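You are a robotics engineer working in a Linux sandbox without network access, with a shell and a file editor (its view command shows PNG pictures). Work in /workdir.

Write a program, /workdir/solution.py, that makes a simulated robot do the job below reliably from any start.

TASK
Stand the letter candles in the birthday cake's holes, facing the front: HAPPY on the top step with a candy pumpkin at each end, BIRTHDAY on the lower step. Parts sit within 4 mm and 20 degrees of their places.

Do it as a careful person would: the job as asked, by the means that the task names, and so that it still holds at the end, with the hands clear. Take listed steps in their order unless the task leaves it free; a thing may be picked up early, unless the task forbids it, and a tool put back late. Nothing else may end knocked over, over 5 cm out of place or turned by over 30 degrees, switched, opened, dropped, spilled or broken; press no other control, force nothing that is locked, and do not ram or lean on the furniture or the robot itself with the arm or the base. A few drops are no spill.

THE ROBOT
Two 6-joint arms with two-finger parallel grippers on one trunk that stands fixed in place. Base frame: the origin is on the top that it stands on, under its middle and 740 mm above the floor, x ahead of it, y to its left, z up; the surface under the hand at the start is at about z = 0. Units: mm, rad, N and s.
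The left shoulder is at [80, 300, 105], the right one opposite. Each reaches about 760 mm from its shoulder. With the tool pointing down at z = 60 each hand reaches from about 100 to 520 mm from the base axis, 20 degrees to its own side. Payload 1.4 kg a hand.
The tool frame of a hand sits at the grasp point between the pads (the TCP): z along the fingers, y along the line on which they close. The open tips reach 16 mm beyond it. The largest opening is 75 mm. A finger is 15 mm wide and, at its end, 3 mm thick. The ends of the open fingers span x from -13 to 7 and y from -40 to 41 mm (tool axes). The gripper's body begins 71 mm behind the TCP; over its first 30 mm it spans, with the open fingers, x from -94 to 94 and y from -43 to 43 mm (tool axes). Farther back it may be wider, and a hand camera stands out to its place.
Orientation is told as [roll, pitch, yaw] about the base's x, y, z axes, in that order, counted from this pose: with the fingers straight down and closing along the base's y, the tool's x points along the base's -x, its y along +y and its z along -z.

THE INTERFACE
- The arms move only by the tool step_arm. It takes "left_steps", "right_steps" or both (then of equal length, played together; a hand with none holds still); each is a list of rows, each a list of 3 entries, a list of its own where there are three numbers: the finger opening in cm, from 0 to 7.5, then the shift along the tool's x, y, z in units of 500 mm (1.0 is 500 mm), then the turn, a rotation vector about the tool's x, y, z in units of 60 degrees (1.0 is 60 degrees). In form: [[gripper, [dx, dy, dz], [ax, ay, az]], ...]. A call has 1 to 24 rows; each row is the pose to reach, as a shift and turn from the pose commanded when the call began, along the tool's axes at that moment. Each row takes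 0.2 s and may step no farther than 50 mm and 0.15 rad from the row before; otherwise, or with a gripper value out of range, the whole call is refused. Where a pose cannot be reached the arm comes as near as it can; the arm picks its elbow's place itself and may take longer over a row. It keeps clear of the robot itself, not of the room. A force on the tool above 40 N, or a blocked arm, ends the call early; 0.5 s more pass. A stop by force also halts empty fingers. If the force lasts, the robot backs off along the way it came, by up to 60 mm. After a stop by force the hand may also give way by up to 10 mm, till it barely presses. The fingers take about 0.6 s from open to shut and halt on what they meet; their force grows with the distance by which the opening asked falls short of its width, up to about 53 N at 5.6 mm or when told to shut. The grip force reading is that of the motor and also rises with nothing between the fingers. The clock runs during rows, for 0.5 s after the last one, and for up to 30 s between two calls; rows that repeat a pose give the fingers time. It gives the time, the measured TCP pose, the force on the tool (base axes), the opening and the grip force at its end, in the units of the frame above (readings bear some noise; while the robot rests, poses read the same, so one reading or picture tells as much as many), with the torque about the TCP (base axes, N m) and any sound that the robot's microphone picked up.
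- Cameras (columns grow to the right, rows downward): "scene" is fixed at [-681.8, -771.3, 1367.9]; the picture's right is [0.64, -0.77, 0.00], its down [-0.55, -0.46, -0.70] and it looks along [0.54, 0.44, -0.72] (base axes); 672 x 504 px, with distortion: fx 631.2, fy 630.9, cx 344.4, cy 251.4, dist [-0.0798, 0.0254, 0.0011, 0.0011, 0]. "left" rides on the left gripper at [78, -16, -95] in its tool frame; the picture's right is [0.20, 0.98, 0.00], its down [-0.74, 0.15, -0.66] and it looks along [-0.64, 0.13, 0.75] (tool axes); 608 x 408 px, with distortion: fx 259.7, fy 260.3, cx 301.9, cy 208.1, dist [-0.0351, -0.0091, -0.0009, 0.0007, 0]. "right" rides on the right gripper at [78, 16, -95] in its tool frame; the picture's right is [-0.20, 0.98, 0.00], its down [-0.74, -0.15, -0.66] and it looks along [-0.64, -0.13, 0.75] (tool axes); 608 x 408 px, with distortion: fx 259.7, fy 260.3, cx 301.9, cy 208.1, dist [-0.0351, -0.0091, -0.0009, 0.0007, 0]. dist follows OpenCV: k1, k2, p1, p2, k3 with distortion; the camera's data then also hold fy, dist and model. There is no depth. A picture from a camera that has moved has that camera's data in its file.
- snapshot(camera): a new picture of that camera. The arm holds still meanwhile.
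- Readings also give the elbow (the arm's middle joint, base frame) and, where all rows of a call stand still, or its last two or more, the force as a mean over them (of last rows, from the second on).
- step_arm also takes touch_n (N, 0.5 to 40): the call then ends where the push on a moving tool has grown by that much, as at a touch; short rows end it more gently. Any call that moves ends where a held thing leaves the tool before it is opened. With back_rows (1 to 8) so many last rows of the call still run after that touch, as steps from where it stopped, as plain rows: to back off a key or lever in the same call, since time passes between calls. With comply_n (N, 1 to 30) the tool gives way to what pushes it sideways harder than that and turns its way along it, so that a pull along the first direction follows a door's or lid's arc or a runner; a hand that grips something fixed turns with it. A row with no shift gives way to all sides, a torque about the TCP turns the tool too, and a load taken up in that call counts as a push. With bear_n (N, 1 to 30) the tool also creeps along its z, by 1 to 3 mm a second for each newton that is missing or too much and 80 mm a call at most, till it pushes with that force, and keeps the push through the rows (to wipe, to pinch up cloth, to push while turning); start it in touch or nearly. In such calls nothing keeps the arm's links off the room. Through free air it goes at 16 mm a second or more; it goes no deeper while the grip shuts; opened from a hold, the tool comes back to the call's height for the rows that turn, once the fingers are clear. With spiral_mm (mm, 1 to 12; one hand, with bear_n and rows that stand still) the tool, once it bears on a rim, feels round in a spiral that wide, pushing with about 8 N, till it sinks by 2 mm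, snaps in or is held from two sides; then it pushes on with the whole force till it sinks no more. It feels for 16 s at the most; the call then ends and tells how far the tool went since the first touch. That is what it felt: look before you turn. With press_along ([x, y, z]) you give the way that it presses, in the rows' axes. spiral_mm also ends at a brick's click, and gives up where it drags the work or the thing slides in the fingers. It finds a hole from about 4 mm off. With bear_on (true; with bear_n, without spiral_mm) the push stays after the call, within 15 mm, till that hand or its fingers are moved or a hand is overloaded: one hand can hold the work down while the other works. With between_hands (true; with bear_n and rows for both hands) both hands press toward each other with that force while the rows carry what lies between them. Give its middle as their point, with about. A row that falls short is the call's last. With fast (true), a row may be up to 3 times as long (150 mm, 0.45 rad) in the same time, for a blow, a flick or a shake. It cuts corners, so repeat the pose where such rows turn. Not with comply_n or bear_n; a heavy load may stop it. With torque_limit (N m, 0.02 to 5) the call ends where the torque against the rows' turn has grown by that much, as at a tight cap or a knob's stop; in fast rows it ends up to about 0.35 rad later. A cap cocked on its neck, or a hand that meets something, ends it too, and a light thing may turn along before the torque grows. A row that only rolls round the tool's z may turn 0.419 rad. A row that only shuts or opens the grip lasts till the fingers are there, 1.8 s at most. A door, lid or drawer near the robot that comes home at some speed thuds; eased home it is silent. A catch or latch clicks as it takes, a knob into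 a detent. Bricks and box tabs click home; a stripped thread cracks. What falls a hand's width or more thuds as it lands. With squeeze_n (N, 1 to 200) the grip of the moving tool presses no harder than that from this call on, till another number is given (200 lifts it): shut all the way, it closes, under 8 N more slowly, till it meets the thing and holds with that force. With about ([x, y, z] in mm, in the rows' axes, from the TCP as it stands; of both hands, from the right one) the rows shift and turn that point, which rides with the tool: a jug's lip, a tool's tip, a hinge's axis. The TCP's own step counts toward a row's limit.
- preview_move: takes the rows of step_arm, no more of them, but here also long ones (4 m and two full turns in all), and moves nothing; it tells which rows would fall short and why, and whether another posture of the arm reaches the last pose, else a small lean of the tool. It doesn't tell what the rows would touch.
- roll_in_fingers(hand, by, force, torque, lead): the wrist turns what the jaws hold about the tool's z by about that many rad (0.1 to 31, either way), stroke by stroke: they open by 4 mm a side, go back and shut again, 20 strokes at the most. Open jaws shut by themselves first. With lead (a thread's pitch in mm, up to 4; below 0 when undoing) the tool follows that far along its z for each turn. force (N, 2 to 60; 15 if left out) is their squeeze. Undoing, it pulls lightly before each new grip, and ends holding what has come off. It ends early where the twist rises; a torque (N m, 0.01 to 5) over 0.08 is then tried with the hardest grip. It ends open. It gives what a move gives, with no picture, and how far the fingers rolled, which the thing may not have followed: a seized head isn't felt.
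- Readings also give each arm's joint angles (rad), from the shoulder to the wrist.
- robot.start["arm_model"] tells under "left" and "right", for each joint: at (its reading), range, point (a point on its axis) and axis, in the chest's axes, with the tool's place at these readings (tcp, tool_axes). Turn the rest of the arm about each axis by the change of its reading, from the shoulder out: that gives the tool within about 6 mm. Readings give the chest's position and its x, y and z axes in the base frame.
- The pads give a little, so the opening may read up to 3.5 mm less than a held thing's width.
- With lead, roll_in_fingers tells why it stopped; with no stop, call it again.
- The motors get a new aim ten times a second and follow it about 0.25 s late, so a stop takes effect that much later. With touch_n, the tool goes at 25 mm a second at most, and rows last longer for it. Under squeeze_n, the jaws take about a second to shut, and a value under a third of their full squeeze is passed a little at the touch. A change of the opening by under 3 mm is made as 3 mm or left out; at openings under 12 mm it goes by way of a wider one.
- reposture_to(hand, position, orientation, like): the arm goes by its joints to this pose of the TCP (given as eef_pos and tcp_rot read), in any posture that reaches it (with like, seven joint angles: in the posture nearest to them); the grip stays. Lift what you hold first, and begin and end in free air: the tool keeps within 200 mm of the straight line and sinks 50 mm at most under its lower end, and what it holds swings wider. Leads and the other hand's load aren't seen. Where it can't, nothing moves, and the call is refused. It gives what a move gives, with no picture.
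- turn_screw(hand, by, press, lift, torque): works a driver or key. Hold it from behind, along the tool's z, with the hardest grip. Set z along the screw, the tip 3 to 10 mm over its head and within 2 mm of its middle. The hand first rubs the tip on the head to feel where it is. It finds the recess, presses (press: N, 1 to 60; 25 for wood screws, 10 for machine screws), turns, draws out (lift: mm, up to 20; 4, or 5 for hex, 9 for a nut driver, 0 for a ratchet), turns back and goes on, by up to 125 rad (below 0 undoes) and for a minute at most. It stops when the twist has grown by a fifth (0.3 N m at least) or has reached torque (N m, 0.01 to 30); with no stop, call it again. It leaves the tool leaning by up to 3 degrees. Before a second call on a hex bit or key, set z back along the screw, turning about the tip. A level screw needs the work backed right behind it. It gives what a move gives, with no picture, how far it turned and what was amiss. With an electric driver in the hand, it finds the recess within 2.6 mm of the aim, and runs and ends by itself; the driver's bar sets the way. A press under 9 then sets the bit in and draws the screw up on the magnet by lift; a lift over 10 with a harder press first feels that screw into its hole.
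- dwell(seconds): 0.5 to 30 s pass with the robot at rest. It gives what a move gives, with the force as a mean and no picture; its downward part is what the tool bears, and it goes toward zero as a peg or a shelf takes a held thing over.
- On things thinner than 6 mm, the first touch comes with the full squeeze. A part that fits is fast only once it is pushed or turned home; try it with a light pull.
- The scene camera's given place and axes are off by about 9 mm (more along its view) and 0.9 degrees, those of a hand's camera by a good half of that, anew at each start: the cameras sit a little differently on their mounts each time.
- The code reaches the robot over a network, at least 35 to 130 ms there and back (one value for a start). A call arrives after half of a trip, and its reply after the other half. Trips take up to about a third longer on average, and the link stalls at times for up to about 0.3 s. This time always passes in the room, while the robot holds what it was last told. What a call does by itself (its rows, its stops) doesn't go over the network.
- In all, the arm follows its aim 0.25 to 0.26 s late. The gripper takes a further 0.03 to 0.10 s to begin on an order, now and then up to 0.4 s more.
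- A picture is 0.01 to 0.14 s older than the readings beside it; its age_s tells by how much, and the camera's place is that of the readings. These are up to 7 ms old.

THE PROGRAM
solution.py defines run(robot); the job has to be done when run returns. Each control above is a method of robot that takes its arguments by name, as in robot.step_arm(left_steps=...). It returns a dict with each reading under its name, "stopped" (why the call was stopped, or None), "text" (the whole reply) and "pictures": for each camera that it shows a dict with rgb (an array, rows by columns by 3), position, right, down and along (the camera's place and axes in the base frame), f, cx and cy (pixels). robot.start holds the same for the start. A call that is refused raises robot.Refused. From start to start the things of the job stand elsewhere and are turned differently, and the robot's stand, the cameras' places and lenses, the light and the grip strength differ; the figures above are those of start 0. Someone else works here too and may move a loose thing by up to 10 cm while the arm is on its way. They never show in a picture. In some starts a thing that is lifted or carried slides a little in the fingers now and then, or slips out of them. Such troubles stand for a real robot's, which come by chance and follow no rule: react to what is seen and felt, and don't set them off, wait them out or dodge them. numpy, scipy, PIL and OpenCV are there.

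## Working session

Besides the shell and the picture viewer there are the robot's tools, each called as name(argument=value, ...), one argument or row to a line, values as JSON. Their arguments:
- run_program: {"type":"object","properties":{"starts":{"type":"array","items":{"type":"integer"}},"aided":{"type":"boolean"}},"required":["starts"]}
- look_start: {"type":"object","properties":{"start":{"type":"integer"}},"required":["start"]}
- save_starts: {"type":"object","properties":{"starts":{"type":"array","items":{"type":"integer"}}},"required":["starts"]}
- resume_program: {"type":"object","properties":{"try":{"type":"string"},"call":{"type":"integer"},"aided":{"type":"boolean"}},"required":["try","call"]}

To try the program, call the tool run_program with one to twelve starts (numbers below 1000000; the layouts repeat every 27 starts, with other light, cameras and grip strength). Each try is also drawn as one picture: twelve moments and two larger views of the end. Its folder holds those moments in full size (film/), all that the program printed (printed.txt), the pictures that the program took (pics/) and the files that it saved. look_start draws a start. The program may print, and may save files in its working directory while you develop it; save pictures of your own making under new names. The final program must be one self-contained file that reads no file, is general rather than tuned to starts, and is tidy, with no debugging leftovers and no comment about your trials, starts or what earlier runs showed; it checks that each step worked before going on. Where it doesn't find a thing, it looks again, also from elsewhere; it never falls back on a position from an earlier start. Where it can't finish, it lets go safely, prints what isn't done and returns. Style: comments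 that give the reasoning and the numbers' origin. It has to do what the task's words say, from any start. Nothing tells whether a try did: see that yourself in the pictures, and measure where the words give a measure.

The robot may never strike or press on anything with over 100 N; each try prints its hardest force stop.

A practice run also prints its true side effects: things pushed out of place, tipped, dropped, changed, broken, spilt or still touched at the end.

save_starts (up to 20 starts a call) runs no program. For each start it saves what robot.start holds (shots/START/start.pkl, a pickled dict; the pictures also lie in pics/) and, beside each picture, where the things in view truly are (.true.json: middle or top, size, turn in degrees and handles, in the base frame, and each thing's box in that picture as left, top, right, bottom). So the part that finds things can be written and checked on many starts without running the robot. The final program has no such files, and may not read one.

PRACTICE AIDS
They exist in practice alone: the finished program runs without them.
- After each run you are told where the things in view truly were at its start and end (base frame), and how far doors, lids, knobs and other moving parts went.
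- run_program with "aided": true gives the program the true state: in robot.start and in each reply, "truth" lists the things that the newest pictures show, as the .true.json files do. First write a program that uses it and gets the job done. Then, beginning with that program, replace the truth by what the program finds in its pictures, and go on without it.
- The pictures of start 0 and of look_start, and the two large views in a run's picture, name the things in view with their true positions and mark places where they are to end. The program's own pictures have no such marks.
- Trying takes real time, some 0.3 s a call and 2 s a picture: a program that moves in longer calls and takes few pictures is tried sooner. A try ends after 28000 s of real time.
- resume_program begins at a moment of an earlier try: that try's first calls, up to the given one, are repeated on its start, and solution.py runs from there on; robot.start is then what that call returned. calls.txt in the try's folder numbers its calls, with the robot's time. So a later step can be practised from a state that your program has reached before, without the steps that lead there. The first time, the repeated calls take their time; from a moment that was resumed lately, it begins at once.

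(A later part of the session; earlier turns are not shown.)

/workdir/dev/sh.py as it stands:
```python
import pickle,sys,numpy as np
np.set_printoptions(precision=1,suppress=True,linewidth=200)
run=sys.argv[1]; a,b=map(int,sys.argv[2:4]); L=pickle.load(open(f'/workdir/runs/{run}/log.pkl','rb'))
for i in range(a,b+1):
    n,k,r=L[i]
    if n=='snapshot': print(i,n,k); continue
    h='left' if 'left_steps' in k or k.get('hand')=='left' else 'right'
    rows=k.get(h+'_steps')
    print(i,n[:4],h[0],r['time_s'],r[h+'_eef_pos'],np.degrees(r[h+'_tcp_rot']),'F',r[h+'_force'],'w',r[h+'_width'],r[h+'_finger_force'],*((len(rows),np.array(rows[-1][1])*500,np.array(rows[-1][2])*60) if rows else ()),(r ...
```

run_program(
  starts=[136,154,140,143,146,148,149,150,151,152],
)

```text
start 136: the program ran to its end; ended at 6060 s after 3515 calls; force stops 0; side effects: none; picture: runs/027_start136/film.png
truly, at the start (base frame, mm): birthday cake middle [380.0, 25.0, 52.0], turned -86.0 degrees; candy pumpkin middle [403.0, 349.0, 30.0], turned 42.0 degrees; letter h candle middle [352.0, -284.0, 37.0], turned -93.0 degrees; letter a candle middle [313.0, 444.0, 37.0], turned -74.0 degrees; letter p candle middle [438.0, -331.0, 37.0], turned -88.0 degrees; letter p candle middle [350.0, 280.0, 37.0], turned -67.0 degrees; letter y candle middle [426.0, -220.0, 37.0], turned -77.0 degrees; candy pumpkin middle [364.0, -395.0, 31.0], turned -93.0 degrees; letter b candle middle [338.0, 335.0, 37.0], turned -74.0 degrees; letter i candle middle [444.0, -387.0, 37.0], turned -88.0 degrees; letter r candle middle [404.0, 407.0, 37.0], turned -67.0 degrees; letter t candle middle [347.0, -228.0, 37.0], turned -77.0 degrees; letter h candle middle [432.0, -276.0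, 37.0], turned -93.0 degrees; letter d candle middle [326.0, 389.0, 37.0], turned -74.0 degrees; letter a candle middle [428.0, 298.0, 37.0], turned -81.0 degrees; letter y candle middle [391.0, 462.0, 37.0], turned -67.0 degrees
truly, at the end (base frame, mm): birthday cake middle [379.0, 25.0, 52.0], turned -86.0 degrees; candy pumpkin middle [383.0, 327.0, 30.0], turned 54.0 degrees; letter h candle middle [417.0, 96.0, 117.0], turned -86.0 degrees; letter a candle middle [418.0, 63.0, 117.0], turned -83.0 degrees; letter p candle middle [420.0, 30.0, 117.0], turned -84.0 degrees; letter p candle middle [298.0, 69.0, 69.0], turned -105.0 degrees; letter y candle middle [425.0, -38.0, 117.0], turned -87.0 degrees; candy pumpkin middle [278.0, -144.0, 13.0], turned 57.0 degrees; letter b candle middle [328.0, 143.0, 71.0], turned -86.0 degrees; letter i candle middle [259.0, -185.0, 5.0], turned -154.0 degrees; letter r candle middle [333.0, 75.0, 71.0], turned -87.0 degrees; letter t candle middle [334.0, 40.0, 71.0], turned -85.0 degrees; letter h candle middle [336.0, 7.0, 71.0], turned -87.0 degrees; letter d candle middle [339.0, -27.0, 71.0], turned -87.0 degrees; letter a candle middle [340.0, -61.0, 71.0], turned -86.0 degrees; letter y candle middle [343.0, -96.0, 71.0], turned -87.0 degrees

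start 154: the program ran to its end; ended at 1801 s after 1200 calls; force stops 0; side effects: none; picture: runs/027_start154/film.png
truly, at the start (base frame, mm): birthday cake middle [319.0, -20.0, 52.0], turned -85.0 degrees; candy pumpkin middle [436.0, 292.0, 31.0], turned -70.0 degrees; letter h candle middle [358.0, -322.0, 37.0], turned -133.0 degrees; letter a candle middle [333.0, 383.0, 37.0], turned -74.0 degrees; letter p candle middle [393.0, -413.0, 37.0], turned -128.0 degrees; letter p candle middle [370.0, 219.0, 37.0], turned -67.0 degrees; letter y candle middle [456.0, -320.0, 37.0], turned -117.0 degrees; candy pumpkin middle [295.0, -414.0, 31.0], turned -133.0 degrees; letter b candle middle [358.0, 274.0, 37.0], turned -74.0 degrees; letter i candle middle [362.0, -459.0, 37.0], turned -128.0 degrees; letter r candle middle [423.0, 346.0, 37.0], turned -67.0 degrees; letter t candle middle [390.0, -275.0, 37.0], turned -117.0 degrees; letter h candle middle [424.0, -367.0, 37.0], turned -133.0 degrees; letter d candle middle [345.0, 328.0, 37.0], turned -74.0 degrees; letter a candle middle [448.0, 237.0, 37.0], turned -81.0 degrees; letter y candle middle [411.0, 401.0, 37.0], turned -67.0 degrees
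truly, at the end (base frame, mm): birthday cake middle [319.0, -19.0, 52.0], turned -85.0 degrees; candy pumpkin middle [351.0, 88.0, 111.0], turned -64.0 degrees; letter h candle middle [354.0, 54.0, 117.0], turned -80.0 degrees; letter a candle middle [283.0, -107.0, 71.0], turned -85.0 degrees; letter p candle middle [364.0, -47.0, 117.0], turned -85.0 degrees; letter p candle middle [360.0, -13.0, 117.0], turned -85.0 degrees; letter y candle middle [368.0, -81.0, 117.0], turned -84.0 degrees; candy pumpkin middle [371.0, -117.0, 111.0], turned 11.0 degrees; letter b candle middle [264.0, 97.0, 71.0], turned -84.0 degrees; letter i candle middle [267.0, 62.0, 71.0], turned -85.0 degrees; letter r candle middle [270.0, 29.0, 71.0], turned -85.0 degrees; letter t candle middle [275.0, -6.0, 71.0], turned -85.0 degrees; letter h candle middle [277.0, -41.0, 71.0], turned -85.0 degrees; letter d candle middle [280.0, -72.0, 71.0], turned -85.0 degrees; letter a candle middle [360.0, 19.0, 117.0], turned -89.0 degrees; letter y candle middle [287.0, -141.0, 71.0], turned -85.0 degrees

start 140: the program ran to its end; ended at 1435 s after 963 calls; force stops 0; side effects: none; picture: runs/027_start140/film.png
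truly, at the start (base frame, mm): birthday cake middle [273.0, -28.0, 52.0], turned -13.0 degrees; candy pumpkin middle [354.0, 288.0, 31.0], turned -74.0 degrees; letter h candle middle [267.0, -337.0, 37.0], turned -84.0 degrees; letter a candle middle [258.0, 387.0, 37.0], turned -78.0 degrees; letter p candle middle [359.0, -370.0, 37.0], turned -79.0 degrees; letter p candle middle [283.0, 221.0, 37.0], turned -71.0 degrees; letter y candle middle [330.0, -262.0, 37.0], turned -68.0 degrees; candy pumpkin middle [297.0, -445.0, 31.0], turned -84.0 degrees; letter b candle middle [275.0, 277.0, 37.0], turned -78.0 degrees; letter i candle middle [374.0, -425.0, 37.0], turned -79.0 degrees; letter r candle middle [346.0, 344.0, 37.0], turned -71.0 degrees; letter t candle middle [253.0, -283.0, 37.0], turned -68.0 degrees; letter h candle middle [344.0, -316.0, 37.0], turned -84.0 degrees; letter d candle middle [266.0, 332.0, 37.0], turned -78.0 degrees; letter a candle middle [362.0, 233.0, 37.0], turned -85.0 degrees; letter y candle middle [337.0, 399.0, 37.0], turned -71.0 degrees
truly, at the end (base frame, mm): birthday cake middle [273.0, -28.0, 52.0], turned -13.0 degrees; candy pumpkin middle [381.0, -10.0, 111.0], turned 8.0 degrees; letter h candle middle [215.0, 28.0, 117.0], turned -13.0 degrees; letter a candle middle [248.0, 20.0, 117.0], turned -13.0 degrees; letter p candle middle [281.0, 12.0, 117.0], turned -13.0 degrees; letter p candle middle [314.0, 6.0, 117.0], turned -13.0 degrees; letter y candle middle [378.0, -98.0, 71.0], turned -20.0 degrees; candy pumpkin middle [182.0, 36.0, 111.0], turned 84.0 degrees; letter b candle middle [146.0, -44.0, 71.0], turned -13.0 degrees; letter i candle middle [181.0, -50.0, 71.0], turned -10.0 degrees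; letter r candle middle [212.0, -59.0, 71.0], turned -13.0 degrees; letter t candle middle [246.0, -67.0, 71.0], turned -14.0 degrees; letter h candle middle [279.0, -74.0, 71.0], turned -13.0 degrees; letter d candle middle [315.0, -82.0, 71.0], turned -13.0 degrees; letter a candle middle [347.0, -90.0, 71.0], turned -13.0 degrees; letter y candle middle [348.0, -2.0, 117.0], turned -9.0 degrees

start 143: the program ran to its end; ended at 1631 s after 1122 calls; force stops 0; side effects: none; picture: runs/027_start143/film.png
truly, at the start (base frame, mm): birthday cake middle [326.0, 50.0, 52.0], turned -16.0 degrees; candy pumpkin middle [424.0, 325.0, 31.0], turned -71.0 degrees; letter h candle middle [338.0, -297.0, 37.0], turned -83.0 degrees; letter a candle middle [323.0, 418.0, 37.0], turned -75.0 degrees; letter p candle middle [431.0, -329.0, 37.0], turned -78.0 degrees; letter p candle middle [357.0, 254.0, 37.0], turned -68.0 degrees; letter y candle middle [400.0, -221.0, 37.0], turned -67.0 degrees; candy pumpkin middle [369.0, -405.0, 31.0], turned -83.0 degrees; letter b candle middle [346.0, 308.0, 37.0], turned -75.0 degrees; letter i candle middle [446.0, -383.0, 37.0], turned -78.0 degrees; letter r candle middle [413.0, 380.0, 37.0], turned -68.0 degrees; letter t candle middle [323.0, -243.0, 37.0], turned -67.0 degrees; letter h candle middle [415.0, -275.0, 37.0], turned -83.0 degrees; letter d candle middle [335.0, 363.0, 37.0], turned -75.0 degrees; letter a candle middle [436.0, 270.0, 37.0], turned -82.0 degrees; letter y candle middle [401.0, 434.0, 37.0], turned -68.0 degrees
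truly, at the end (base frame, mm): birthday cake middle [325.0, 50.0, 52.0], turned -16.0 degrees; candy pumpkin middle [435.0, 62.0, 111.0], turned -8.0 degrees; letter h candle middle [270.0, 111.0, 117.0], turned -17.0 degrees; letter a candle middle [303.0, 98.0, 117.0], turned -13.0 degrees; letter p candle middle [368.0, 82.0, 117.0], turned -16.0 degrees; letter p candle middle [335.0, 91.0, 117.0], turned -16.0 degrees; letter y candle middle [427.0, -25.0, 71.0], turned -16.0 degrees; candy pumpkin middle [238.0, 118.0, 111.0], turned -1.0 degrees; letter b candle middle [197.0, 41.0, 71.0], turned -16.0 degrees; letter i candle middle [232.0, 31.0, 71.0], turned -16.0 degrees; letter r candle middle [263.0, 23.0, 71.0], turned -15.0 degrees; letter t candle middle [298.0, 12.0, 71.0], turned -15.0 degrees; letter h candle middle [331.0, 3.0, 71.0], turned -16.0 degrees; letter d candle middle [361.0, -6.0, 71.0], turned -16.0 degrees; letter a candle middle [394.0, -16.0, 71.0], turned -16.0 degrees; letter y candle middle [401.0, 71.0, 117.0], turned -16.0 degrees

start 146: the program ran to its end; ended at 2832 s after 1753 calls; force stops 0; side effects: none; picture: runs/027_start146/film.png
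truly, at the start (base frame, mm): birthday cake middle [278.0, 11.0, 52.0], turned -18.0 degrees; candy pumpkin middle [426.0, 335.0, 31.0], turned -91.0 degrees; letter h candle middle [364.0, -266.0, 37.0], turned -97.0 degrees; letter a candle middle [363.0, 457.0, 37.0], turned -95.0 degrees; letter p candle middle [445.0, -320.0, 37.0], turned -92.0 degrees; letter p candle middle [338.0, 291.0, 37.0], turned -88.0 degrees; letter y candle middle [442.0, -208.0, 37.0], turned -81.0 degrees; candy pumpkin middle [367.0, -378.0, 31.0], turned -97.0 degrees; letter b candle middle [347.0, 347.0, 37.0], turned -95.0 degrees; letter i candle middle [447.0, -376.0, 37.0], turned -92.0 degrees; letter r candle middle [434.0, 390.0, 37.0], turned -88.0 degrees; letter t candle middle [362.0, -210.0, 37.0], turned -81.0 degrees; letter h candle middle [444.0, -264.0, 37.0], turned -97.0 degrees; letter d candle middle [355.0, 402.0, 37.0], turned -95.0 degrees; letter a candle middle [417.0, 279.0, 37.0], turned -102.0 degrees; letter y candle middle [442.0, 446.0, 37.0], turned -88.0 degrees
truly, at the end (base frame, mm): birthday cake middle [278.0, 11.0, 52.0], turned -18.0 degrees; candy pumpkin middle [387.0, 21.0, 110.0], turned 139.0 degrees; letter h candle middle [225.0, 72.0, 117.0], turned -18.0 degrees; letter a candle middle [257.0, 61.0, 117.0], turned -18.0 degrees; letter p candle middle [289.0, 51.0, 117.0], turned -18.0 degrees; letter p candle middle [322.0, 42.0, 117.0], turned -19.0 degrees; letter y candle middle [378.0, -68.0, 71.0], turned -25.0 degrees; candy pumpkin middle [194.0, 82.0, 111.0], turned 91.0 degrees; letter b candle middle [150.0, 8.0, 71.0], turned -19.0 degrees; letter i candle middle [182.0, -4.0, 71.0], turned -18.0 degrees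; letter r candle middle [214.0, -15.0, 71.0], turned -18.0 degrees; letter t candle middle [247.0, -25.0, 71.0], turned -19.0 degrees; letter h candle middle [282.0, -36.0, 71.0], turned -19.0 degrees; letter d candle middle [312.0, -46.0, 71.0], turned -18.0 degrees; letter a candle middle [346.0, -56.0, 71.0], turned -18.0 degrees; letter y candle middle [356.0, 31.0, 117.0], turned -19.0 degrees

start 148: the program ran to its end; ended at 1987 s after 1330 calls; force stops 0; side effects: none; picture: runs/027_start148/film.png
truly, at the start (base frame, mm): birthday cake middle [337.0, -101.0, 52.0], turned -164.0 degrees; candy pumpkin middle [406.0, 178.0, 31.0], turned -75.0 degrees; letter h candle middle [343.0, -421.0, 37.0], turned -102.0 degrees; letter a candle middle [311.0, 278.0, 37.0], turned -79.0 degrees; letter p candle middle [421.0, -480.0, 37.0], turned -97.0 degrees; letter p candle middle [334.0, 111.0, 37.0], turned -72.0 degrees; letter y candle middle [426.0, -368.0, 37.0], turned -86.0 degrees; candy pumpkin middle [338.0, -532.0, 31.0], turned -102.0 degrees; letter b candle middle [327.0, 167.0, 37.0], turned -79.0 degrees; letter i candle middle [418.0, -536.0, 37.0], turned -97.0 degrees; letter r candle middle [398.0, 234.0, 37.0], turned -72.0 degrees; letter t candle middle [346.0, -365.0, 37.0], turned -86.0 degrees; letter h candle middle [423.0, -424.0, 37.0], turned -102.0 degrees; letter d candle middle [319.0, 222.0, 37.0], turned -79.0 degrees; letter a candle middle [414.0, 123.0, 37.0], turned -86.0 degrees; letter y candle middle [390.0, 289.0, 37.0], turned -72.0 degrees
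truly, at the end (base frame, mm): birthday cake middle [337.0, -101.0, 52.0], turned -164.0 degrees; candy pumpkin middle [252.0, -169.0, 110.0], turned -126.0 degrees; letter h candle middle [415.0, -122.0, 117.0], turned -164.0 degrees; letter a candle middle [383.0, -131.0, 117.0], turned -164.0 degrees; letter p candle middle [350.0, -141.0, 117.0], turned -164.0 degrees; letter p candle middle [317.0, -150.0, 117.0], turned -164.0 degrees; letter y candle middle [282.0, -161.0, 117.0], turned -163.0 degrees; candy pumpkin middle [445.0, -113.0, 111.0], turned -55.0 degrees; letter b candle middle [439.0, -24.0, 71.0], turned -165.0 degrees; letter i candle middle [407.0, -37.0, 71.0], turned -164.0 degrees; letter r candle middle [375.0, -44.0, 71.0], turned -164.0 degrees; letter t candle middle [341.0, -55.0, 71.0], turned -164.0 degrees; letter h candle middle [308.0, -64.0, 71.0], turned -165.0 degrees; letter d candle middle [277.0, -72.0, 71.0], turned -164.0 degrees; letter a candle middle [243.0, -83.0, 71.0], turned -164.0 degrees; letter y candle middle [210.0, -92.0, 71.0], turned -164.0 degrees

start 149: the program ran to its end; ended at 1647 s after 1126 calls; force stops 0; side effects: none; picture: runs/027_start149/film.png
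truly, at the start (base frame, mm): birthday cake middle [332.0, -67.0, 52.0], turned -87.0 degrees; candy pumpkin middle [449.0, 230.0, 31.0], turned -88.0 degrees; letter h candle middle [300.0, -365.0, 37.0], turned -102.0 degrees; letter a candle middle [379.0, 349.0, 37.0], turned -92.0 degrees; letter p candle middle [377.0, -425.0, 37.0], turned -97.0 degrees; letter p candle middle [364.0, 182.0, 37.0], turned -85.0 degrees; letter y candle middle [383.0, -313.0, 37.0], turned -86.0 degrees; candy pumpkin middle [294.0, -477.0, 31.0], turned -102.0 degrees; letter b candle middle [369.0, 238.0, 37.0], turned -92.0 degrees; letter i candle middle [374.0, -481.0, 37.0], turned -97.0 degrees; letter r candle middle [454.0, 286.0, 37.0], turned -85.0 degrees; letter t candle middle [303.0, -309.0, 37.0], turned -86.0 degrees; letter h candle middle [380.0, -369.0, 37.0], turned -102.0 degrees; letter d candle middle [374.0, 293.0, 37.0], turned -92.0 degrees; letter a candle middle [443.0, 174.0, 37.0], turned -99.0 degrees; letter y candle middle [459.0, 342.0, 37.0], turned -85.0 degrees
truly, at the end (base frame, mm): birthday cake middle [332.0, -67.0, 52.0], turned -87.0 degrees; candy pumpkin middle [369.0, 36.0, 111.0], turned -79.0 degrees; letter h candle middle [369.0, 2.0, 117.0], turned -88.0 degrees; letter a candle middle [371.0, -32.0, 117.0], turned -87.0 degrees; letter p candle middle [375.0, -97.0, 117.0], turned -87.0 degrees; letter p candle middle [373.0, -63.0, 117.0], turned -82.0 degrees; letter y candle middle [295.0, -189.0, 71.0], turned -87.0 degrees; candy pumpkin middle [379.0, -165.0, 110.0], turned 8.0 degrees; letter b candle middle [280.0, 51.0, 71.0], turned -85.0 degrees; letter i candle middle [281.0, 15.0, 71.0], turned -87.0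 degrees; letter r candle middle [285.0, -17.0, 71.0], turned -87.0 degrees; letter t candle middle [285.0, -53.0, 71.0], turned -87.0 degrees; letter h candle middle [289.0, -88.0, 71.0], turned -87.0 degrees; letter d candle middle [291.0, -119.0, 71.0], turned -87.0 degrees; letter a candle middle [293.0, -153.0, 71.0], turned -86.0 degrees; letter y candle middle [376.0, -132.0, 117.0], turned -86.0 degrees

start 150: the program ran to its end; ended at 2065 s after 1302 calls; force stops 0; side effects: none; picture: runs/027_start150/film.png
truly, at the start (base frame, mm): birthday cake middle [281.0, 8.0, 52.0], turned -180.0 degrees; candy pumpkin middle [356.0, 308.0, 31.0], turned -84.0 degrees; letter h candle middle [283.0, -301.0, 37.0], turned -79.0 degrees; letter a candle middle [277.0, 421.0, 37.0], turned -88.0 degrees; letter p candle middle [377.0, -325.0, 37.0], turned -74.0 degrees; letter p candle middle [275.0, 253.0, 37.0], turned -81.0 degrees; letter y candle middle [338.0, -220.0, 37.0], turned -63.0 degrees; candy pumpkin middle [321.0, -406.0, 31.0], turned -79.0 degrees; letter b candle middle [276.0, 309.0, 37.0], turned -88.0 degrees; letter i candle middle [396.0, -378.0, 37.0], turned -74.0 degrees; letter r candle middle [357.0, 364.0, 37.0], turned -81.0 degrees; letter t candle middle [263.0, -248.0, 37.0], turned -63.0 degrees; letter h candle middle [358.0, -273.0, 37.0], turned -79.0 degrees; letter d candle middle [277.0, 365.0, 37.0], turned -88.0 degrees; letter a candle middle [355.0, 252.0, 37.0], turned -95.0 degrees; letter y candle middle [357.0, 420.0, 37.0], turned -81.0 degrees
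truly, at the end (base frame, mm): birthday cake middle [281.0, 8.0, 52.0], turned -180.0 degrees; candy pumpkin middle [178.0, -36.0, 110.0], turned -142.0 degrees; letter h candle middle [351.0, -33.0, 117.0], turned -179.0 degrees; letter a candle middle [315.0, -36.0, 117.0], turned -179.0 degrees; letter p candle middle [249.0, -34.0, 117.0], turned -179.0 degrees; letter p candle middle [283.0, -35.0, 117.0], turned 179.0 degrees; letter y candle middle [161.0, 51.0, 71.0], turned 180.0 degrees; candy pumpkin middle [382.0, -33.0, 111.0], turned -53.0 degrees; letter b candle middle [401.0, 54.0, 71.0], turned -179.0 degrees; letter i candle middle [367.0, 52.0, 71.0], turned -178.0 degrees; letter r candle middle [333.0, 52.0, 71.0], turned -179.0 degrees; letter t candle middle [297.0, 52.0, 71.0], turned -179.0 degrees; letter h candle middle [265.0, 53.0, 71.0], turned -179.0 degrees; letter d candle middle [231.0, 52.0, 71.0], turned 180.0 degrees; letter a candle middle [197.0, 51.0, 71.0], turned -179.0 degrees; letter y candle middle [212.0, -36.0, 117.0], turned -179.0 degrees

start 151: the program ran to its end; ended at 1514 s after 1022 calls; force stops 0; side effects: none; picture: runs/027_start151/film.png
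truly, at the start (base frame, mm): birthday cake middle [295.0, 38.0, 52.0], turned -92.0 degrees; candy pumpkin middle [353.0, 341.0, 31.0], turned -83.0 degrees; letter h candle middle [308.0, -266.0, 37.0], turned -133.0 degrees; letter a candle middle [272.0, 452.0, 37.0], turned -87.0 degrees; letter p candle middle [343.0, -357.0, 37.0], turned -128.0 degrees; letter p candle middle [273.0, 285.0, 37.0], turned -80.0 degrees; letter y candle middle [406.0, -265.0, 37.0], turned -117.0 degrees; candy pumpkin middle [245.0, -359.0, 31.0], turned -133.0 degrees; letter b candle middle [273.0, 341.0, 37.0], turned -87.0 degrees; letter i candle middle [311.0, -404.0, 37.0], turned -128.0 degrees; letter r candle middle [352.0, 397.0, 37.0], turned -80.0 degrees; letter t candle middle [340.0, -220.0, 37.0], turned -117.0 degrees; letter h candle middle [374.0, -311.0, 37.0], turned -133.0 degrees; letter d candle middle [272.0, 397.0, 37.0], turned -87.0 degrees; letter a candle middle [353.0, 285.0, 37.0], turned -94.0 degrees; letter y candle middle [352.0, 453.0, 37.0], turned -80.0 degrees
truly, at the end (base frame, mm): birthday cake middle [295.0, 38.0, 52.0], turned -92.0 degrees; candy pumpkin middle [339.0, 138.0, 111.0], turned -84.0 degrees; letter h candle middle [339.0, 105.0, 117.0], turned -93.0 degrees; letter a candle middle [337.0, 73.0, 117.0], turned -89.0 degrees; letter p candle middle [336.0, 5.0, 117.0], turned -93.0 degrees; letter p candle middle [336.0, 39.0, 117.0], turned -92.0 degrees; letter y candle middle [334.0, -29.0, 117.0], turned -92.0 degrees; candy pumpkin middle [333.0, -64.0, 111.0], turned 18.0 degrees; letter b candle middle [254.0, 160.0, 71.0], turned -91.0 degrees; letter i candle middle [254.0, 123.0, 71.0], turned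 -91.0 degrees; letter r candle middle [252.0, 93.0, 71.0], turned -92.0 degrees; letter t candle middle [250.0, 56.0, 71.0], turned -92.0 degrees; letter h candle middle [250.0, 21.0, 71.0], turned -92.0 degrees; letter d candle middle [250.0, -10.0, 71.0], turned -87.0 degrees; letter a candle middle [248.0, -46.0, 71.0], turned -92.0 degrees; letter y candle middle [247.0, -78.0, 71.0], turned -87.0 degrees

start 152: the program ran to its end; ended at 1610 s after 1057 calls; force stops 0; side effects: none; picture: runs/027_start152/film.png
truly, at the start (base frame, mm): birthday cake middle [323.0, 22.0, 52.0], turned -93.0 degrees; candy pumpkin middle [420.0, 344.0, 31.0], turned -78.0 degrees; letter h candle middle [365.0, -290.0, 37.0], turned -94.0 degrees; letter a candle middle [330.0, 448.0, 37.0], turned -82.0 degrees; letter p candle middle [449.0, -340.0, 37.0], turned -89.0 degrees; letter p candle middle [345.0, 281.0, 37.0], turned -75.0 degrees; letter y candle middle [440.0, -228.0, 37.0], turned -78.0 degrees; candy pumpkin middle [374.0, -402.0, 31.0], turned -94.0 degrees; letter b candle middle [340.0, 337.0, 37.0], turned -82.0 degrees; letter i candle middle [454.0, -396.0, 37.0], turned -89.0 degrees; letter r candle middle [415.0, 399.0, 37.0], turned -75.0 degrees; letter t candle middle [360.0, -235.0, 37.0], turned -78.0 degrees; letter h candle middle [445.0, -284.0, 37.0], turned -94.0 degrees; letter d candle middle [335.0, 392.0, 37.0], turned -82.0 degrees; letter a candle middle [425.0, 288.0, 37.0], turned -89.0 degrees; letter y candle middle [410.0, 455.0, 37.0], turned -75.0 degrees
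truly, at the end (base frame, mm): birthday cake middle [324.0, 22.0, 52.0], turned -93.0 degrees; candy pumpkin middle [370.0, 122.0, 111.0], turned -85.0 degrees; letter h candle middle [371.0, 88.0, 117.0], turned -95.0 degrees; letter a candle middle [367.0, 52.0, 117.0], turned -92.0 degrees; letter p candle middle [363.0, -12.0, 117.0], turned -93.0 degrees; letter y candle middle [362.0, -48.0, 117.0], turned -92.0 degrees; candy pumpkin middle [360.0, -81.0, 111.0], turned 16.0 degrees; letter b candle middle [284.0, 141.0, 71.0], turned -93.0 degrees; letter i candle middle [286.0, 109.0, 71.0], turned -96.0 degrees; letter r candle middle [282.0, 77.0, 71.0], turned -93.0 degrees; letter t candle middle [280.0, 41.0, 71.0], turned -93.0 degrees; letter h candle middle [279.0, 7.0, 71.0], turned -93.0 degrees; letter d candle middle [277.0, -25.0, 71.0], turned -93.0 degrees; letter a candle middle [274.0, -61.0, 71.0], turned -92.0 degrees; letter y candle middle [274.0, -94.0, 71.0], turned -93.0 degrees; candle block middle [378.0, 368.0, 14.0], turned -85.0 degrees
```

```bash
cd /workdir; for d in runs/027*; do echo "== $d $(stat -c %y $d/printed.txt | cut -c12-19)"; grep -E "Trying|Stopped|Not done|All 15|Trace|^calls" $d/printed.txt | sort | uniq -c | cut -c1-200; done
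```

```text
== runs/027_start136 00:54:57
      1 Not done: P (top step), pumpkin (top step), pumpkin (top step), I (lower step)
      1 Trying again: the H could not be lined up with its hole
     10 Trying again: the I could not be lined up with its hole
      1 Trying again: the I stands otherwise than planned
      5 Trying again: the T could not be lined up with its hole
      1 Trying again: the cake has been moved, or the P has slid
      1 Trying again: the left arm was stopped: stopped in row 1 (left hand): the held thing left the tool; the commanded pose is now the measured one
      1 Trying again: the left arm was stopped: stopped in row 10 (left hand): the held thing left the tool; the commanded pose is now the measured one
      1 Trying again: the left arm was stopped: stopped in row 2 (left hand): the held thing left the tool; the commanded pose is now the measured one
      8 Trying again: the pumpkin could not be lined up with its hole
      1 Trying again: the pumpkin does not show where it stood
      1 calls 3516 real 16204 cpu 2529 peak MB 319
== runs/027_start140 21:19:50
      1 All 15 parts stand in their holes.
      1 Trying again: the Y stands otherwise than planned
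      1 calls 964 real 3275 cpu 357 peak MB 267
== runs/027_start143 21:25:24
      1 All 15 parts stand in their holes.
      1 calls 1123 real 3664 cpu 425 peak MB 279
== runs/027_start146 22:06:08
      1 All 15 parts stand in their holes.
      3 Trying again: the D does not show where it stood
      5 Trying again: the cake is out of sight
      1 calls 1754 real 6054 cpu 795 peak MB 286
== runs/027_start148 21:40:17
      1 All 15 parts stand in their holes.
      2 Trying again: the left arm was stopped: out of reach
      2 Trying again: the right hand finds no place to watch from
      1 calls 1331 real 4560 cpu 560 peak MB 280
== runs/027_start149 21:28:18
      1 All 15 parts stand in their holes.
      1 calls 1127 real 3810 cpu 429 peak MB 275
== runs/027_start150 21:42:22
      1 All 15 parts stand in their holes.
      2 Trying again: the P stands otherwise than planned
      1 Trying again: the left arm was stopped: out of reach
      1 calls 1303 real 4654 cpu 582 peak MB 289
== runs/027_start151 21:20:17
      1 All 15 parts stand in their holes.
      1 calls 1023 real 3360 cpu 370 peak MB 270
== runs/027_start152 21:23:27
      1 All 15 parts stand in their holes.
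      1 calls 1058 real 3522 cpu 384 peak MB 273
== runs/027_start154 21:32:39
      1 All 15 parts stand in their holes.
      2 Trying again: the cake is out of sight
      1 calls 1201 real 4102 cpu 463 peak MB 271
```

```bash
cd /workdir; grep -nE "Trying|Stopped|Not done|All 15|Trace|MOVE|closed|parts|^left|^right|no route" runs/027_start136/printed.txt | cut -c1-170 | head -130
```

```text
11:parts B5/-179 A7/-178 D6/-174 P4/-172 Y3/-162 R2/-162 A0/171 pumpkinNone/105 H6/172 pumpkin4/60 P1/175 T7/-172 I0/173 H2/174 Y3/-167 places 3
12:left [ 0.3 -0.2 -0.   1.4  0.3 -0.9] [-1.  -1.6  9.6] [-0.3  0.4 -0.   0.6 -0.1  0. ]
13:right [ 1.7  0.1 -1.1 -0.1 -2.3 -1.4] [ 0.8 -1.3 -5.6] [-0.5 -0.2  0.1  0.3  0.3  0.3]
14:[27] MOVE hole 1 H cost 31.7 right tilt 20 cake [-51. -44.  62.] -30
19:[40]  closed width 8.5 miss [-0.5  0.6 -0.1] y 0.1
42:[94] MOVE hole 1 H cost 21.7 left tilt 26 cake [-68.  42. 108.] 0
47:[113]  closed width 8.5 miss [ 0.  -0.  -0.7] y -0.5
72:[170] MOVE hole 2 A cost 23.8 left tilt 20 cake [-34.  42. 108.] 0
77:[183]  closed width 8.5 miss [-0.2 -0.2 -0.9] y -0.6
99:[231] MOVE hole 3 P cost 28.3 left tilt 26 cake [  0.  42. 108.] 0
104:[245]  closed width 8.6 miss [-0.5  0.2 -0.8] y 0.7
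113:Trying again: the cake has been moved, or the P has slid
114:[272] MOVE hole 3 P cost 16.5 left tilt 28 cake [  0.  42. 108.] 0
115:Trying again: the left arm was stopped: stopped in row 10 (left hand): the held thing left the tool; the commanded pose is now the measured one
125:parts B5/-179 A2/2 D6/-174 Y3/-162 R2/-162 A0/171 pumpkinNone/105 H1/3 pumpkin4/60 P1/175 T7/-172 I0/173 H2/174 Y3/-167 places 4
126:left [ 0.5 -0.3 -1.3  1.2  0.4 -0.8] [-0.3 -2.1  9.2] [-0.1  0.3 -0.   0.5  0.9  0.4]
127:right [ 1.5 -0.  -1.6 -0.3 -2.2 -0.7] [ 0.9 -0.8 -5.6] [-0.3 -0.3  0.1  0.5  0.8  0.5]
128:[298] MOVE hole 3 P cost 22.5 right tilt 20 cake [ 68.  42. 108.] -60
133:[313]  closed width 8.6 miss [ 0.6 -0.4  0.8] y 0.6
153:[362] MOVE hole 3 P cost 12.6 right tilt 38 cake [  0.  42. 108.] 0
158:[377]  closed width 8.6 miss [ 0.4 -0.2  0.8] y 0.2
181:no route to 4
182:[427] MOVE hole 5 Y cost 27.5 right tilt 32 cake [ 68.  42. 108.] 0
187:[441]  closed width 8.5 miss [-0.7 -0.4 -1.5] y 0.2
210:[496] MOVE hole 0 pumpkin cost 36.0 left tilt 20 cake [-102.   42.  108.] -60
213:Trying again: the pumpkin does not show where it stood
223:parts B5/-179 A2/2 D6/-174 Y3/-162 R2/-162 A0/171 H1/3 pumpkin4/60 P3/-4 T7/-172 I0/173 H2/174 Y5/-4 pumpkinNone/0 places 4
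224:left [ 0.6 -0.4 -1.9  1.3  0.3 -1.3] [-0.8 -1.8  9.8] [-0.   0.3 -0.   0.6  1.5  0.4]
225:right [ 1.5  0.  -2.2 -0.2 -2.2 -0.9] [ 0.8 -0.7 -5.5] [-0.2 -0.3  0.1  0.4  1.2  0.3]
226:[525] MOVE hole 0 pumpkin cost 35.0 left tilt 20 cake [-102.   42.  108.] 0
231:[540]  closed width 25.9 miss [0.1 0.6 0. ] y 0.9
232:Trying again: the left arm was stopped: stopped in row 2 (left hand): the held thing left the tool; the commanded pose is now the measured one
242:parts B5/-179 A2/2 D6/-174 Y3/-162 R2/-162 A0/171 H1/3 pumpkin4/60 P3/-4 T7/-172 I0/173 H2/174 Y5/-4 pumpkinNone/0 places 5
243:left [ 0.6 -0.4 -2.   1.3  0.3 -1.3] [-0.6 -1.8  9.7] [ 0.   0.3 -0.   0.6  1.6  0.2]
244:right [ 1.5 -0.  -2.2 -0.2 -2.2 -0.9] [ 0.7 -0.8 -5.4] [-0.2 -0.3  0.1  0.5  1.3  0.3]
245:[573] MOVE hole 0 pumpkin cost 35.5 left tilt 20 cake [-102.   42.  108.] 30
250:[587]  closed width 25.6 miss [ 0.5 -0.1 -0.2] y 1.1
251:Trying again: the left arm was stopped: stopped in row 1 (left hand): the held thing left the tool; the commanded pose is now the measured one
261:parts B5/-179 A2/2 D6/-174 Y3/-162 R2/-162 A0/171 H1/3 pumpkin4/60 P3/-4 T7/-172 I0/173 H2/174 Y5/-4 pumpkinNone/0 places 6
262:left [ 0.6 -0.4 -2.1  1.3  0.3 -1.3] [-0.5 -1.8  9.7] [ 0.   0.3 -0.   0.6  1.7  0.1]
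263:right [ 1.5 -0.1 -2.3 -0.2 -2.2 -0.9] [ 0.7 -0.9 -5.3] [-0.3 -0.3  0.1  0.5  1.3  0.3]
264:[618] MOVE hole 0 pumpkin cost 27.0 right tilt 14 cake [-17. -44.  62.] -30
269:[633]  closed width 24.5 miss [-0.2 -0.1 -0.4] y -0.3
309:Trying again: the pumpkin could not be lined up with its hole
310:[726] MOVE hole 0 pumpkin cost 25.3 right tilt 13 cake [ 17. -44.  62.] -30
350:Trying again: the pumpkin could not be lined up with its hole
351:[814] MOVE hole 0 pumpkin cost 25.4 right tilt 13 cake [ 17. -44.  62.] 0
391:Trying again: the pumpkin could not be lined up with its hole
392:[900] MOVE hole 0 pumpkin cost 24.7 right tilt 11 cake [ 51. -44.  62.] 0
432:Trying again: the pumpkin could not be lined up with its hole
433:[988] MOVE hole 0 pumpkin cost 26.0 right tilt 10 cake [ 85. -44.  62.] 0
473:Trying again: the pumpkin could not be lined up with its hole
513:Trying again: the pumpkin could not be lined up with its hole
553:Trying again: the pumpkin could not be lined up with its hole
593:Trying again: the pumpkin could not be lined up with its hole
594:no route to 6
595:[1337] MOVE hole 7 B cost 10.0 left tilt 20 cake [-119.  -44.   62.] 0
600:[1351]  closed width 8.9 miss [ 0.3 -0.6 -0.2] y 0.9
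620:[1393] MOVE hole 8 I cost 16.4 right tilt 26 cake [-85. -44.  62.] 0
623:Trying again: the I stands otherwise than planned
624:[1397] MOVE hole 8 I cost 20.0 right tilt 20 cake [-17. -44.  62.] 90
629:[1412]  closed width 8.0 miss [-0.   0.1 -0.1] y -0.9
669:Trying again: the I could not be lined up with its hole
670:[1507] MOVE hole 8 I cost 20.0 right tilt 18 cake [-17. -44.  62.] 120
710:Trying again: the I could not be lined up with its hole
711:[1595] MOVE hole 8 I cost 20.0 right tilt 19 cake [ 17. -44.  62.] 60
751:Trying again: the I could not be lined up with its hole
752:[1681] MOVE hole 8 I cost 20.0 right tilt 18 cake [ 17. -44.  62.] 90
792:Trying again: the I could not be lined up with its hole
793:[1769] MOVE hole 8 I cost 20.0 right tilt 18 cake [ 17. -44.  62.] 120
833:Trying again: the I could not be lined up with its hole
834:[1857] MOVE hole 8 I cost 20.0 right tilt 18 cake [ 51. -44.  62.] 60
874:Trying again: the I could not be lined up with its hole
875:[1945] MOVE hole 8 I cost 20.0 right tilt 18 cake [ 51. -44.  62.] 90
915:Trying again: the I could not be lined up with its hole
955:Trying again: the I could not be lined up with its hole
995:Trying again: the I could not be lined up with its hole
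1035:Trying again: the I could not be lined up with its hole
1036:[2296] MOVE hole 9 R cost 10.0 left tilt 20 cake [-51. -44.  62.] 0
1041:[2310]  closed width 8.6 miss [-0.4  0.1  0.1] y -0.6
1061:[2360] MOVE hole 10 T cost 11.8 right tilt 32 cake [-17. -44.  62.] 0
1066:[2374]  closed width 8.2 miss [-0.5 -0.2  0.1] y 0.1
1106:Trying again: the T could not be lined up with its hole
1107:[2470] MOVE hole 10 T cost 20.0 right tilt 32 cake [ 17. -44.  62.] 0
1147:Trying again: the T could not be lined up with its hole
1148:[2558] MOVE hole 10 T cost 20.0 right tilt 32 cake [ 51. -44.  62.] -30
1188:Trying again: the T could not be lined up with its hole
1189:[2644] MOVE hole 10 T cost 20.0 right tilt 32 cake [ 51. -44.  62.] 0
1229:Trying again: the T could not be lined up with its hole
1230:[2730] MOVE hole 10 T cost 20.0 right tilt 31 cake [ 51. -44.  62.] 30
1270:Trying again: the T could not be lined up with its hole
1271:[2820] MOVE hole 10 T cost 20.0 right tilt 31 cake [ 85. -44.  62.] 0
1315:[2916] MOVE hole 10 T cost 10.0 left tilt 20 cake [-17. -44.  62.] 0
1320:[2935]  closed width 8.2 miss [ 0.4 -0.3  0.3] y -0.8
1343:[2989] MOVE hole 11 H cost 20.0 right tilt 20 cake [ 85. -44.  62.] 0
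1348:[3012]  closed width 8.5 miss [-1.9  2.4 -0.8] y -0.1
1388:Trying again: the H could not be lined up with its hole
1389:[3107] MOVE hole 11 H cost 20.0 right tilt 19 cake [119. -44.  62.] 30
1421:[3172] MOVE hole 11 H cost 10.0 left tilt 20 cake [ 17. -44.  62.] 0
1426:[3191]  closed width 8.3 miss [-0.6 -0.2 -0.4] y -0.2
1446:[3245] MOVE hole 12 D cost 10.0 left tilt 20 cake [ 51. -44.  62.] 0
1451:[3259]  closed width 8.6 miss [-0.2 -0.4  0.4] y -0.6
1474:[3315] MOVE hole 13 A cost 10.0 left tilt 20 cake [ 85. -44.  62.] 0
1479:[3331]  closed width 8.5 miss [ 0.2 -0.6 -0.2] y -0.2
1499:[3375] MOVE hole 14 Y cost 10.8 left tilt 26 cake [119. -44.  62.] 0
1504:[3390]  closed width 8.5 miss [ 0.2 -0.  -0.4] y 0.6
1557:parts B7/-2 A2/6 D12/4 Y14/1 R9/-1 A13/1 H1/3 P3/4 T10/3 H11/1 Y5/1 pumpkinNone/0 places 6
1558:left [ 0.8 -0.2 -1.9  1.2  0.4 -1.3] [-0.2 -1.3 10.2] [-0.1  0.2 -0.1  0.4  1.7  0.1]
1559:right [ 1.5  0.7 -3.4 -0.1 -2.3 -1. ] [ 0.3  0.1 -6.1] [-0.1 -0.3  0.1  0.2  2.1 -0.4]
1560:no route to 4
1561:no route to 0
1562:no route to 6
1563:no route to 8
1585:parts B7/-2 A2/8 D12/4 Y14/1 R9/-1 A13/2 H1/3 P3/7 T10/4 H11/2 Y5/2 pumpkinNone/0 places 6
1586:left [ 0.8 -0.2 -1.9  1.2  0.4 -1.3] [-0.2 -1.3 10.2] [-0.1  0.2 -0.1  0.4  1.7  0.1]
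1587:right [ 1.5  0.6 -3.4 -0.1 -2.3 -1. ] [ 0.3  0.  -6.1] [-0.1 -0.3  0.1  0.2  2.  -0.3]
1588:Not done: P (top step), pumpkin (top step), pumpkin (top step), I (lower step)
```

```bash
cd /workdir; sed -n 99,124p runs/027_start136/printed.txt | cut -c1-200; python dev/sh.py 027_start136 243 280 | cut -c1-220
```

```text
[231] MOVE hole 3 P cost 28.3 left tilt 26 cake [  0.  42. 108.] 0
[234] look left block:42/46@367,377,104
    confirm P 108/113 [ 0.  -0.3  1.2] [1.1 0.6 2.7]
[239] look left block:38/38@367,377,104 cake:83/116@380,30,-85
    confirm P 94/102 [ 0.3  0.6 -0.6] [-0.4  0.1  0.1]
[245]  closed width 8.6 miss [-0.5  0.2 -0.8] y 0.7
[256] look left cake:70/73@380,30,-85 block:43/55@400,-304,97
[257] watch 228.1263800294171 [ 248.7 -115.7  101.5]
[258] look right 
[259] watch 215.71712072791757 [ 281.2 -130.2  122.4]
[260] look right cake:100/123@379,30,-85
[269] look left cake:46/47@379,30,-85
[270] look right cake:99/124@379,30,-86
      hold turn 2.5 shift [ 1.4 16.2] left [ 0.1 -3.3] [270] h22 steer [-0.1 -0.4 -0.4] tip [4.4 2.2 5.2] doubt 0.7 F 0.1
Trying again: the cake has been moved, or the P has slid
[272] MOVE hole 3 P cost 16.5 left tilt 28 cake [  0.  42. 108.] 0
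Trying again: the left arm was stopped: stopped in row 10 (left hand): the held thing left the tool; the commanded pose is now the measured one
[277] look left block:74/81@370,361,98
[280] look right block:79/86@400,-304,97
[283] look left cake:74/95@380,30,-86
[285] look left block:93/102@370,363,98
[288] look right block:83/90@400,-304,97
[290] look right cake:124/148@380,29,-86
[292] look right block:77/94@370,362,98
[295] look right block:65/77@400,-304,97
[298] look left cake:154/161@380,30,-86
243 step l 406.2 [348.1, 285.2, 63.3] [  0.9 -25.8 -66.2] F [-1.5, -0.2, 1.8] w 23.5 0.0 2 [ 2.3 -0.1  4.7] [0.1 0.  0. ]  
244 step l 407.2 [348.9, 284.5, 59.5] [  1.1 -25.9 -66.4] F [0.3, 0.8, 2.7] w 23.5 0.0 2 [ 1.8 -0.1  4.4] [-0.  -0.1  0.1]  
245 step l 409.1 [347.6, 284.9, 57.2] [  1.  -25.9 -66.3] F [-1.1, -0.9, 0.3] w 8.6 38.1 2 [0. 0. 0.] [0. 0. 0.]  
246 step l 410.6 [349.4, 284.2, 62.0] [  1.3 -26.1 -66.5] F [0.3, 0.2, -1.4] w 8.8 18.7 2 [-1.8 -0.1 -4.2] [-0. -0.  0.]  
247 step l 411.6 [349.7, 285.2, 67.5] [  1.3 -26.1 -66.3] F [0.1, -0.2, -3.5] w 8.8 18.4 2 [-2.2 -0.2 -5.7] [ 0.1  0.  -0. ]  
248 step l 412.6 [350.3, 285.0, 78.0] [  1.7 -26.2 -66.6] F [1.6, -0.6, -4.7] w 8.9 19.4 2 [-4.7 -0.5 -9.7] [0.1 0.  0.1]  
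249 step l 413.8 [346.9, 286.3, 90.7] [  0.6 -25.1 -66. ] F [1.6, 0.1, -7.4] w 8.8 19.0 3 [ -6.6  -0.7 -14.1] [ 0.2  0.1 -0. ]  
250 step l 415.2 [344.5, 283.8, 94.3] [  0.  -25.9 -65.7] F [2.2, 0.1, -0.5] w 8.6 20.1 2 [-2.   0.6 -1.1] [-0.1 -0.4  0.2]  
251 step l 416.4 [352.9, 284.3, 115.5] [  1.6 -26.5 -66.3] F [-2.0, 0.0, -3.3] w 8.5 18.5 3 [ -9.2   3.  -17.4] [-0.3 -0.   0.3]  
252 step l 417.4 [350.7, 284.2, 115.2] [  1.3 -26.4 -66.3] F [2.7, 0.2, -0.3] w 8.5 17.8 2 [ 1.6 -2.2  0.3] [0.2 0.2 0.1]  
253 step l 418.7 [349.2, 283.6, 138.1] [  1.1 -26.3 -66.3] F [-0.5, -0.3, -2.7] w 8.5 18.4 4 [-10.   -0.4 -22.1] [0.1 0.2 0.1]  
254 step l 419.7 [348.5, 284.4, 144.0] [  1.1 -26.3 -66.2] F [0.7, -0.3, -2.8] w 8.5 18.7 2 [-1.7  0.1 -5.2] [-0.   0.1  0.1]  
255 step l 422.6 [411.7, 119.9, 227.2] [  4.9 -28.9 -88.2] F [1.5, 0.3, 1.1] w 8.4 18.2 10 [-193.7   -7.     4.3] [ 6.6 -3.3 18.1]  
256 snapshot {'camera': 'left'}
257 step r 428.8 [306.1, -12.8, 128.3] [-46.5 -51.3 104.8] F [1.4, 0.5, 3.2] w 0.0 0.0 20 [-405.3  142.7   34.1] [  8.2 -63.   -4.4]  
258 snapshot {'camera': 'right'}
259 step r 432.4 [305.6, -13.8, 126.6] [-60.8 -27.8 126.6] F [-0.5, -0.2, 3.7] w 0.0 0.1 12 [0.1 0.1 0.6] [ -0.1   0.1 -30. ]  
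260 snapshot {'camera': 'right'}
261 step l 435.2 [416.7, 33.5, 227.3] [  4.9 -30.2 -88.4] F [-8.5, 5.3, -6.8] w 8.4 17.7 9 [-74.9  -1.8  40.5] [-0.2 -1.3 -0.1]  
262 step l 436.2 [414.8, 36.1, 223.4] [  3.9 -29.5 -87.4] F [7.7, -5.2, 5.3] w 8.4 17.9 2 [ 1.8 -0.8 -0. ] [ 0.   0.2 -0.3]  
263 step l 437.2 [415.6, 36.0, 221.6] [  3.8 -29.4 -87.3] F [-4.8, 2.6, -2.6] w 8.4 18.2 2 [1.4 1.4 4.9] [ 0.4  0.5 -0.3]  
264 step l 438.3 [420.4, 32.4, 201.4] [  1.5 -27.7 -86.3] F [-8.6, 5.4, -6.3] w 8.4 17.9 3 [ 7.   3.2 19.6] [ 1.9  1.7 -1. ]  
265 step l 439.6 [418.7, 34.2, 177.9] [ -0.5 -26.5 -84.7] F [5.3, -2.8, 6.8] w 8.4 18.4 3 [ 9.3  0.9 19.8] [ 0.6  0.5 -0.4]  
266 step l 440.6 [421.3, 31.5, 179.1] [  0.1 -27.  -85.2] F [-7.5, 5.2, -5.5] w 8.4 18.6 2 [-1.9  1.9  0.1] [-0.2 -0.3  0.3]  
267 step l 441.6 [422.3, 32.5, 179.6] [  0.2 -27.  -85. ] F [-6.2, 2.8, -1.6] w 8.4 17.7 2 [ 0.   0.4 -0.1] [-0.1 -0.1  0.1]  
268 step l 442.5 [422.1, 32.0, 179.6] [  0.2 -27.1 -85.1] F [-3.4, 1.9, 0.1] w 8.4 17.8 2 [-0.3 -0.3  0.4] [ 0.  -0.1  0.2]  
269 snapshot {'camera': 'left'}
270 snapshot {'camera': 'right'}
271 step r 451.9 [246.6, -432.1, 215.1] [-18.2   1.7  63.6] F [0.0, 1.6, -2.6] w 0.0 0.0 19 [ 224.9  -43.4 -365.7] [-24.5  59.5  31.3]  
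272 step l 456.3 [253.4, 428.7, 218.9] [ 18.9   2.  -64. ] F [3.3, -0.1, 4.3] w 8.4 18.3 18 [ 346.6 -135.6 -228.2] [-22.8  33.  -15.5]  
273 step l 459.8 [405.6, 185.5, 244.6] [ 10.6 -26.7 -86.7] F [-1.2, -0.1, -1.0] w 0.0 18.0 13 [-335.3   17.8  -31.4] [ 19.  -38.   15.8] stopped in row 10 (left hand): the held thing left the tool; 
274 repo l 460.5 [405.6, 185.5, 244.6] [ 10.6 -26.7 -86.7] F [-1.7, 0.2, -0.7] w 0.0 18.7  
275 step l 463.5 [252.1, 428.4, 218.1] [ 19.1   2.  -64.2] F [1.9, 0.3, 2.9] w 0.0 18.6 11 [ 237.5 -117.1 -115.6] [-13.5  33.7 -13.8]  
276 step l 467.7 [339.8, 347.2, 130.7] [ -0.2 -20.6   9.8] F [4.9, 2.4, 2.6] w 0.0 18.2 17 [-118.3   11.1   93.1] [  5.   -7.7 -76.3]  
277 snapshot {'camera': 'left'}
278 step l 472.8 [257.1, 430.3, 219.9] [ 20.2   1.9 -63.8] F [3.0, 0.6, 3.6] w 0.0 18.5 17 [  33.7   98.  -109.8] [-5.1  7.7 76.3]  
279 step r 475.9 [333.2, -353.2, 126.7] [-18.1 -29.2  24.6] F [4.7, -0.1, 3.6] w 0.0 0.1 12 [-112.8  -15.8   94.5] [  9.8 -17.   46.3]  
280 snapshot {'camera': 'right'}
```

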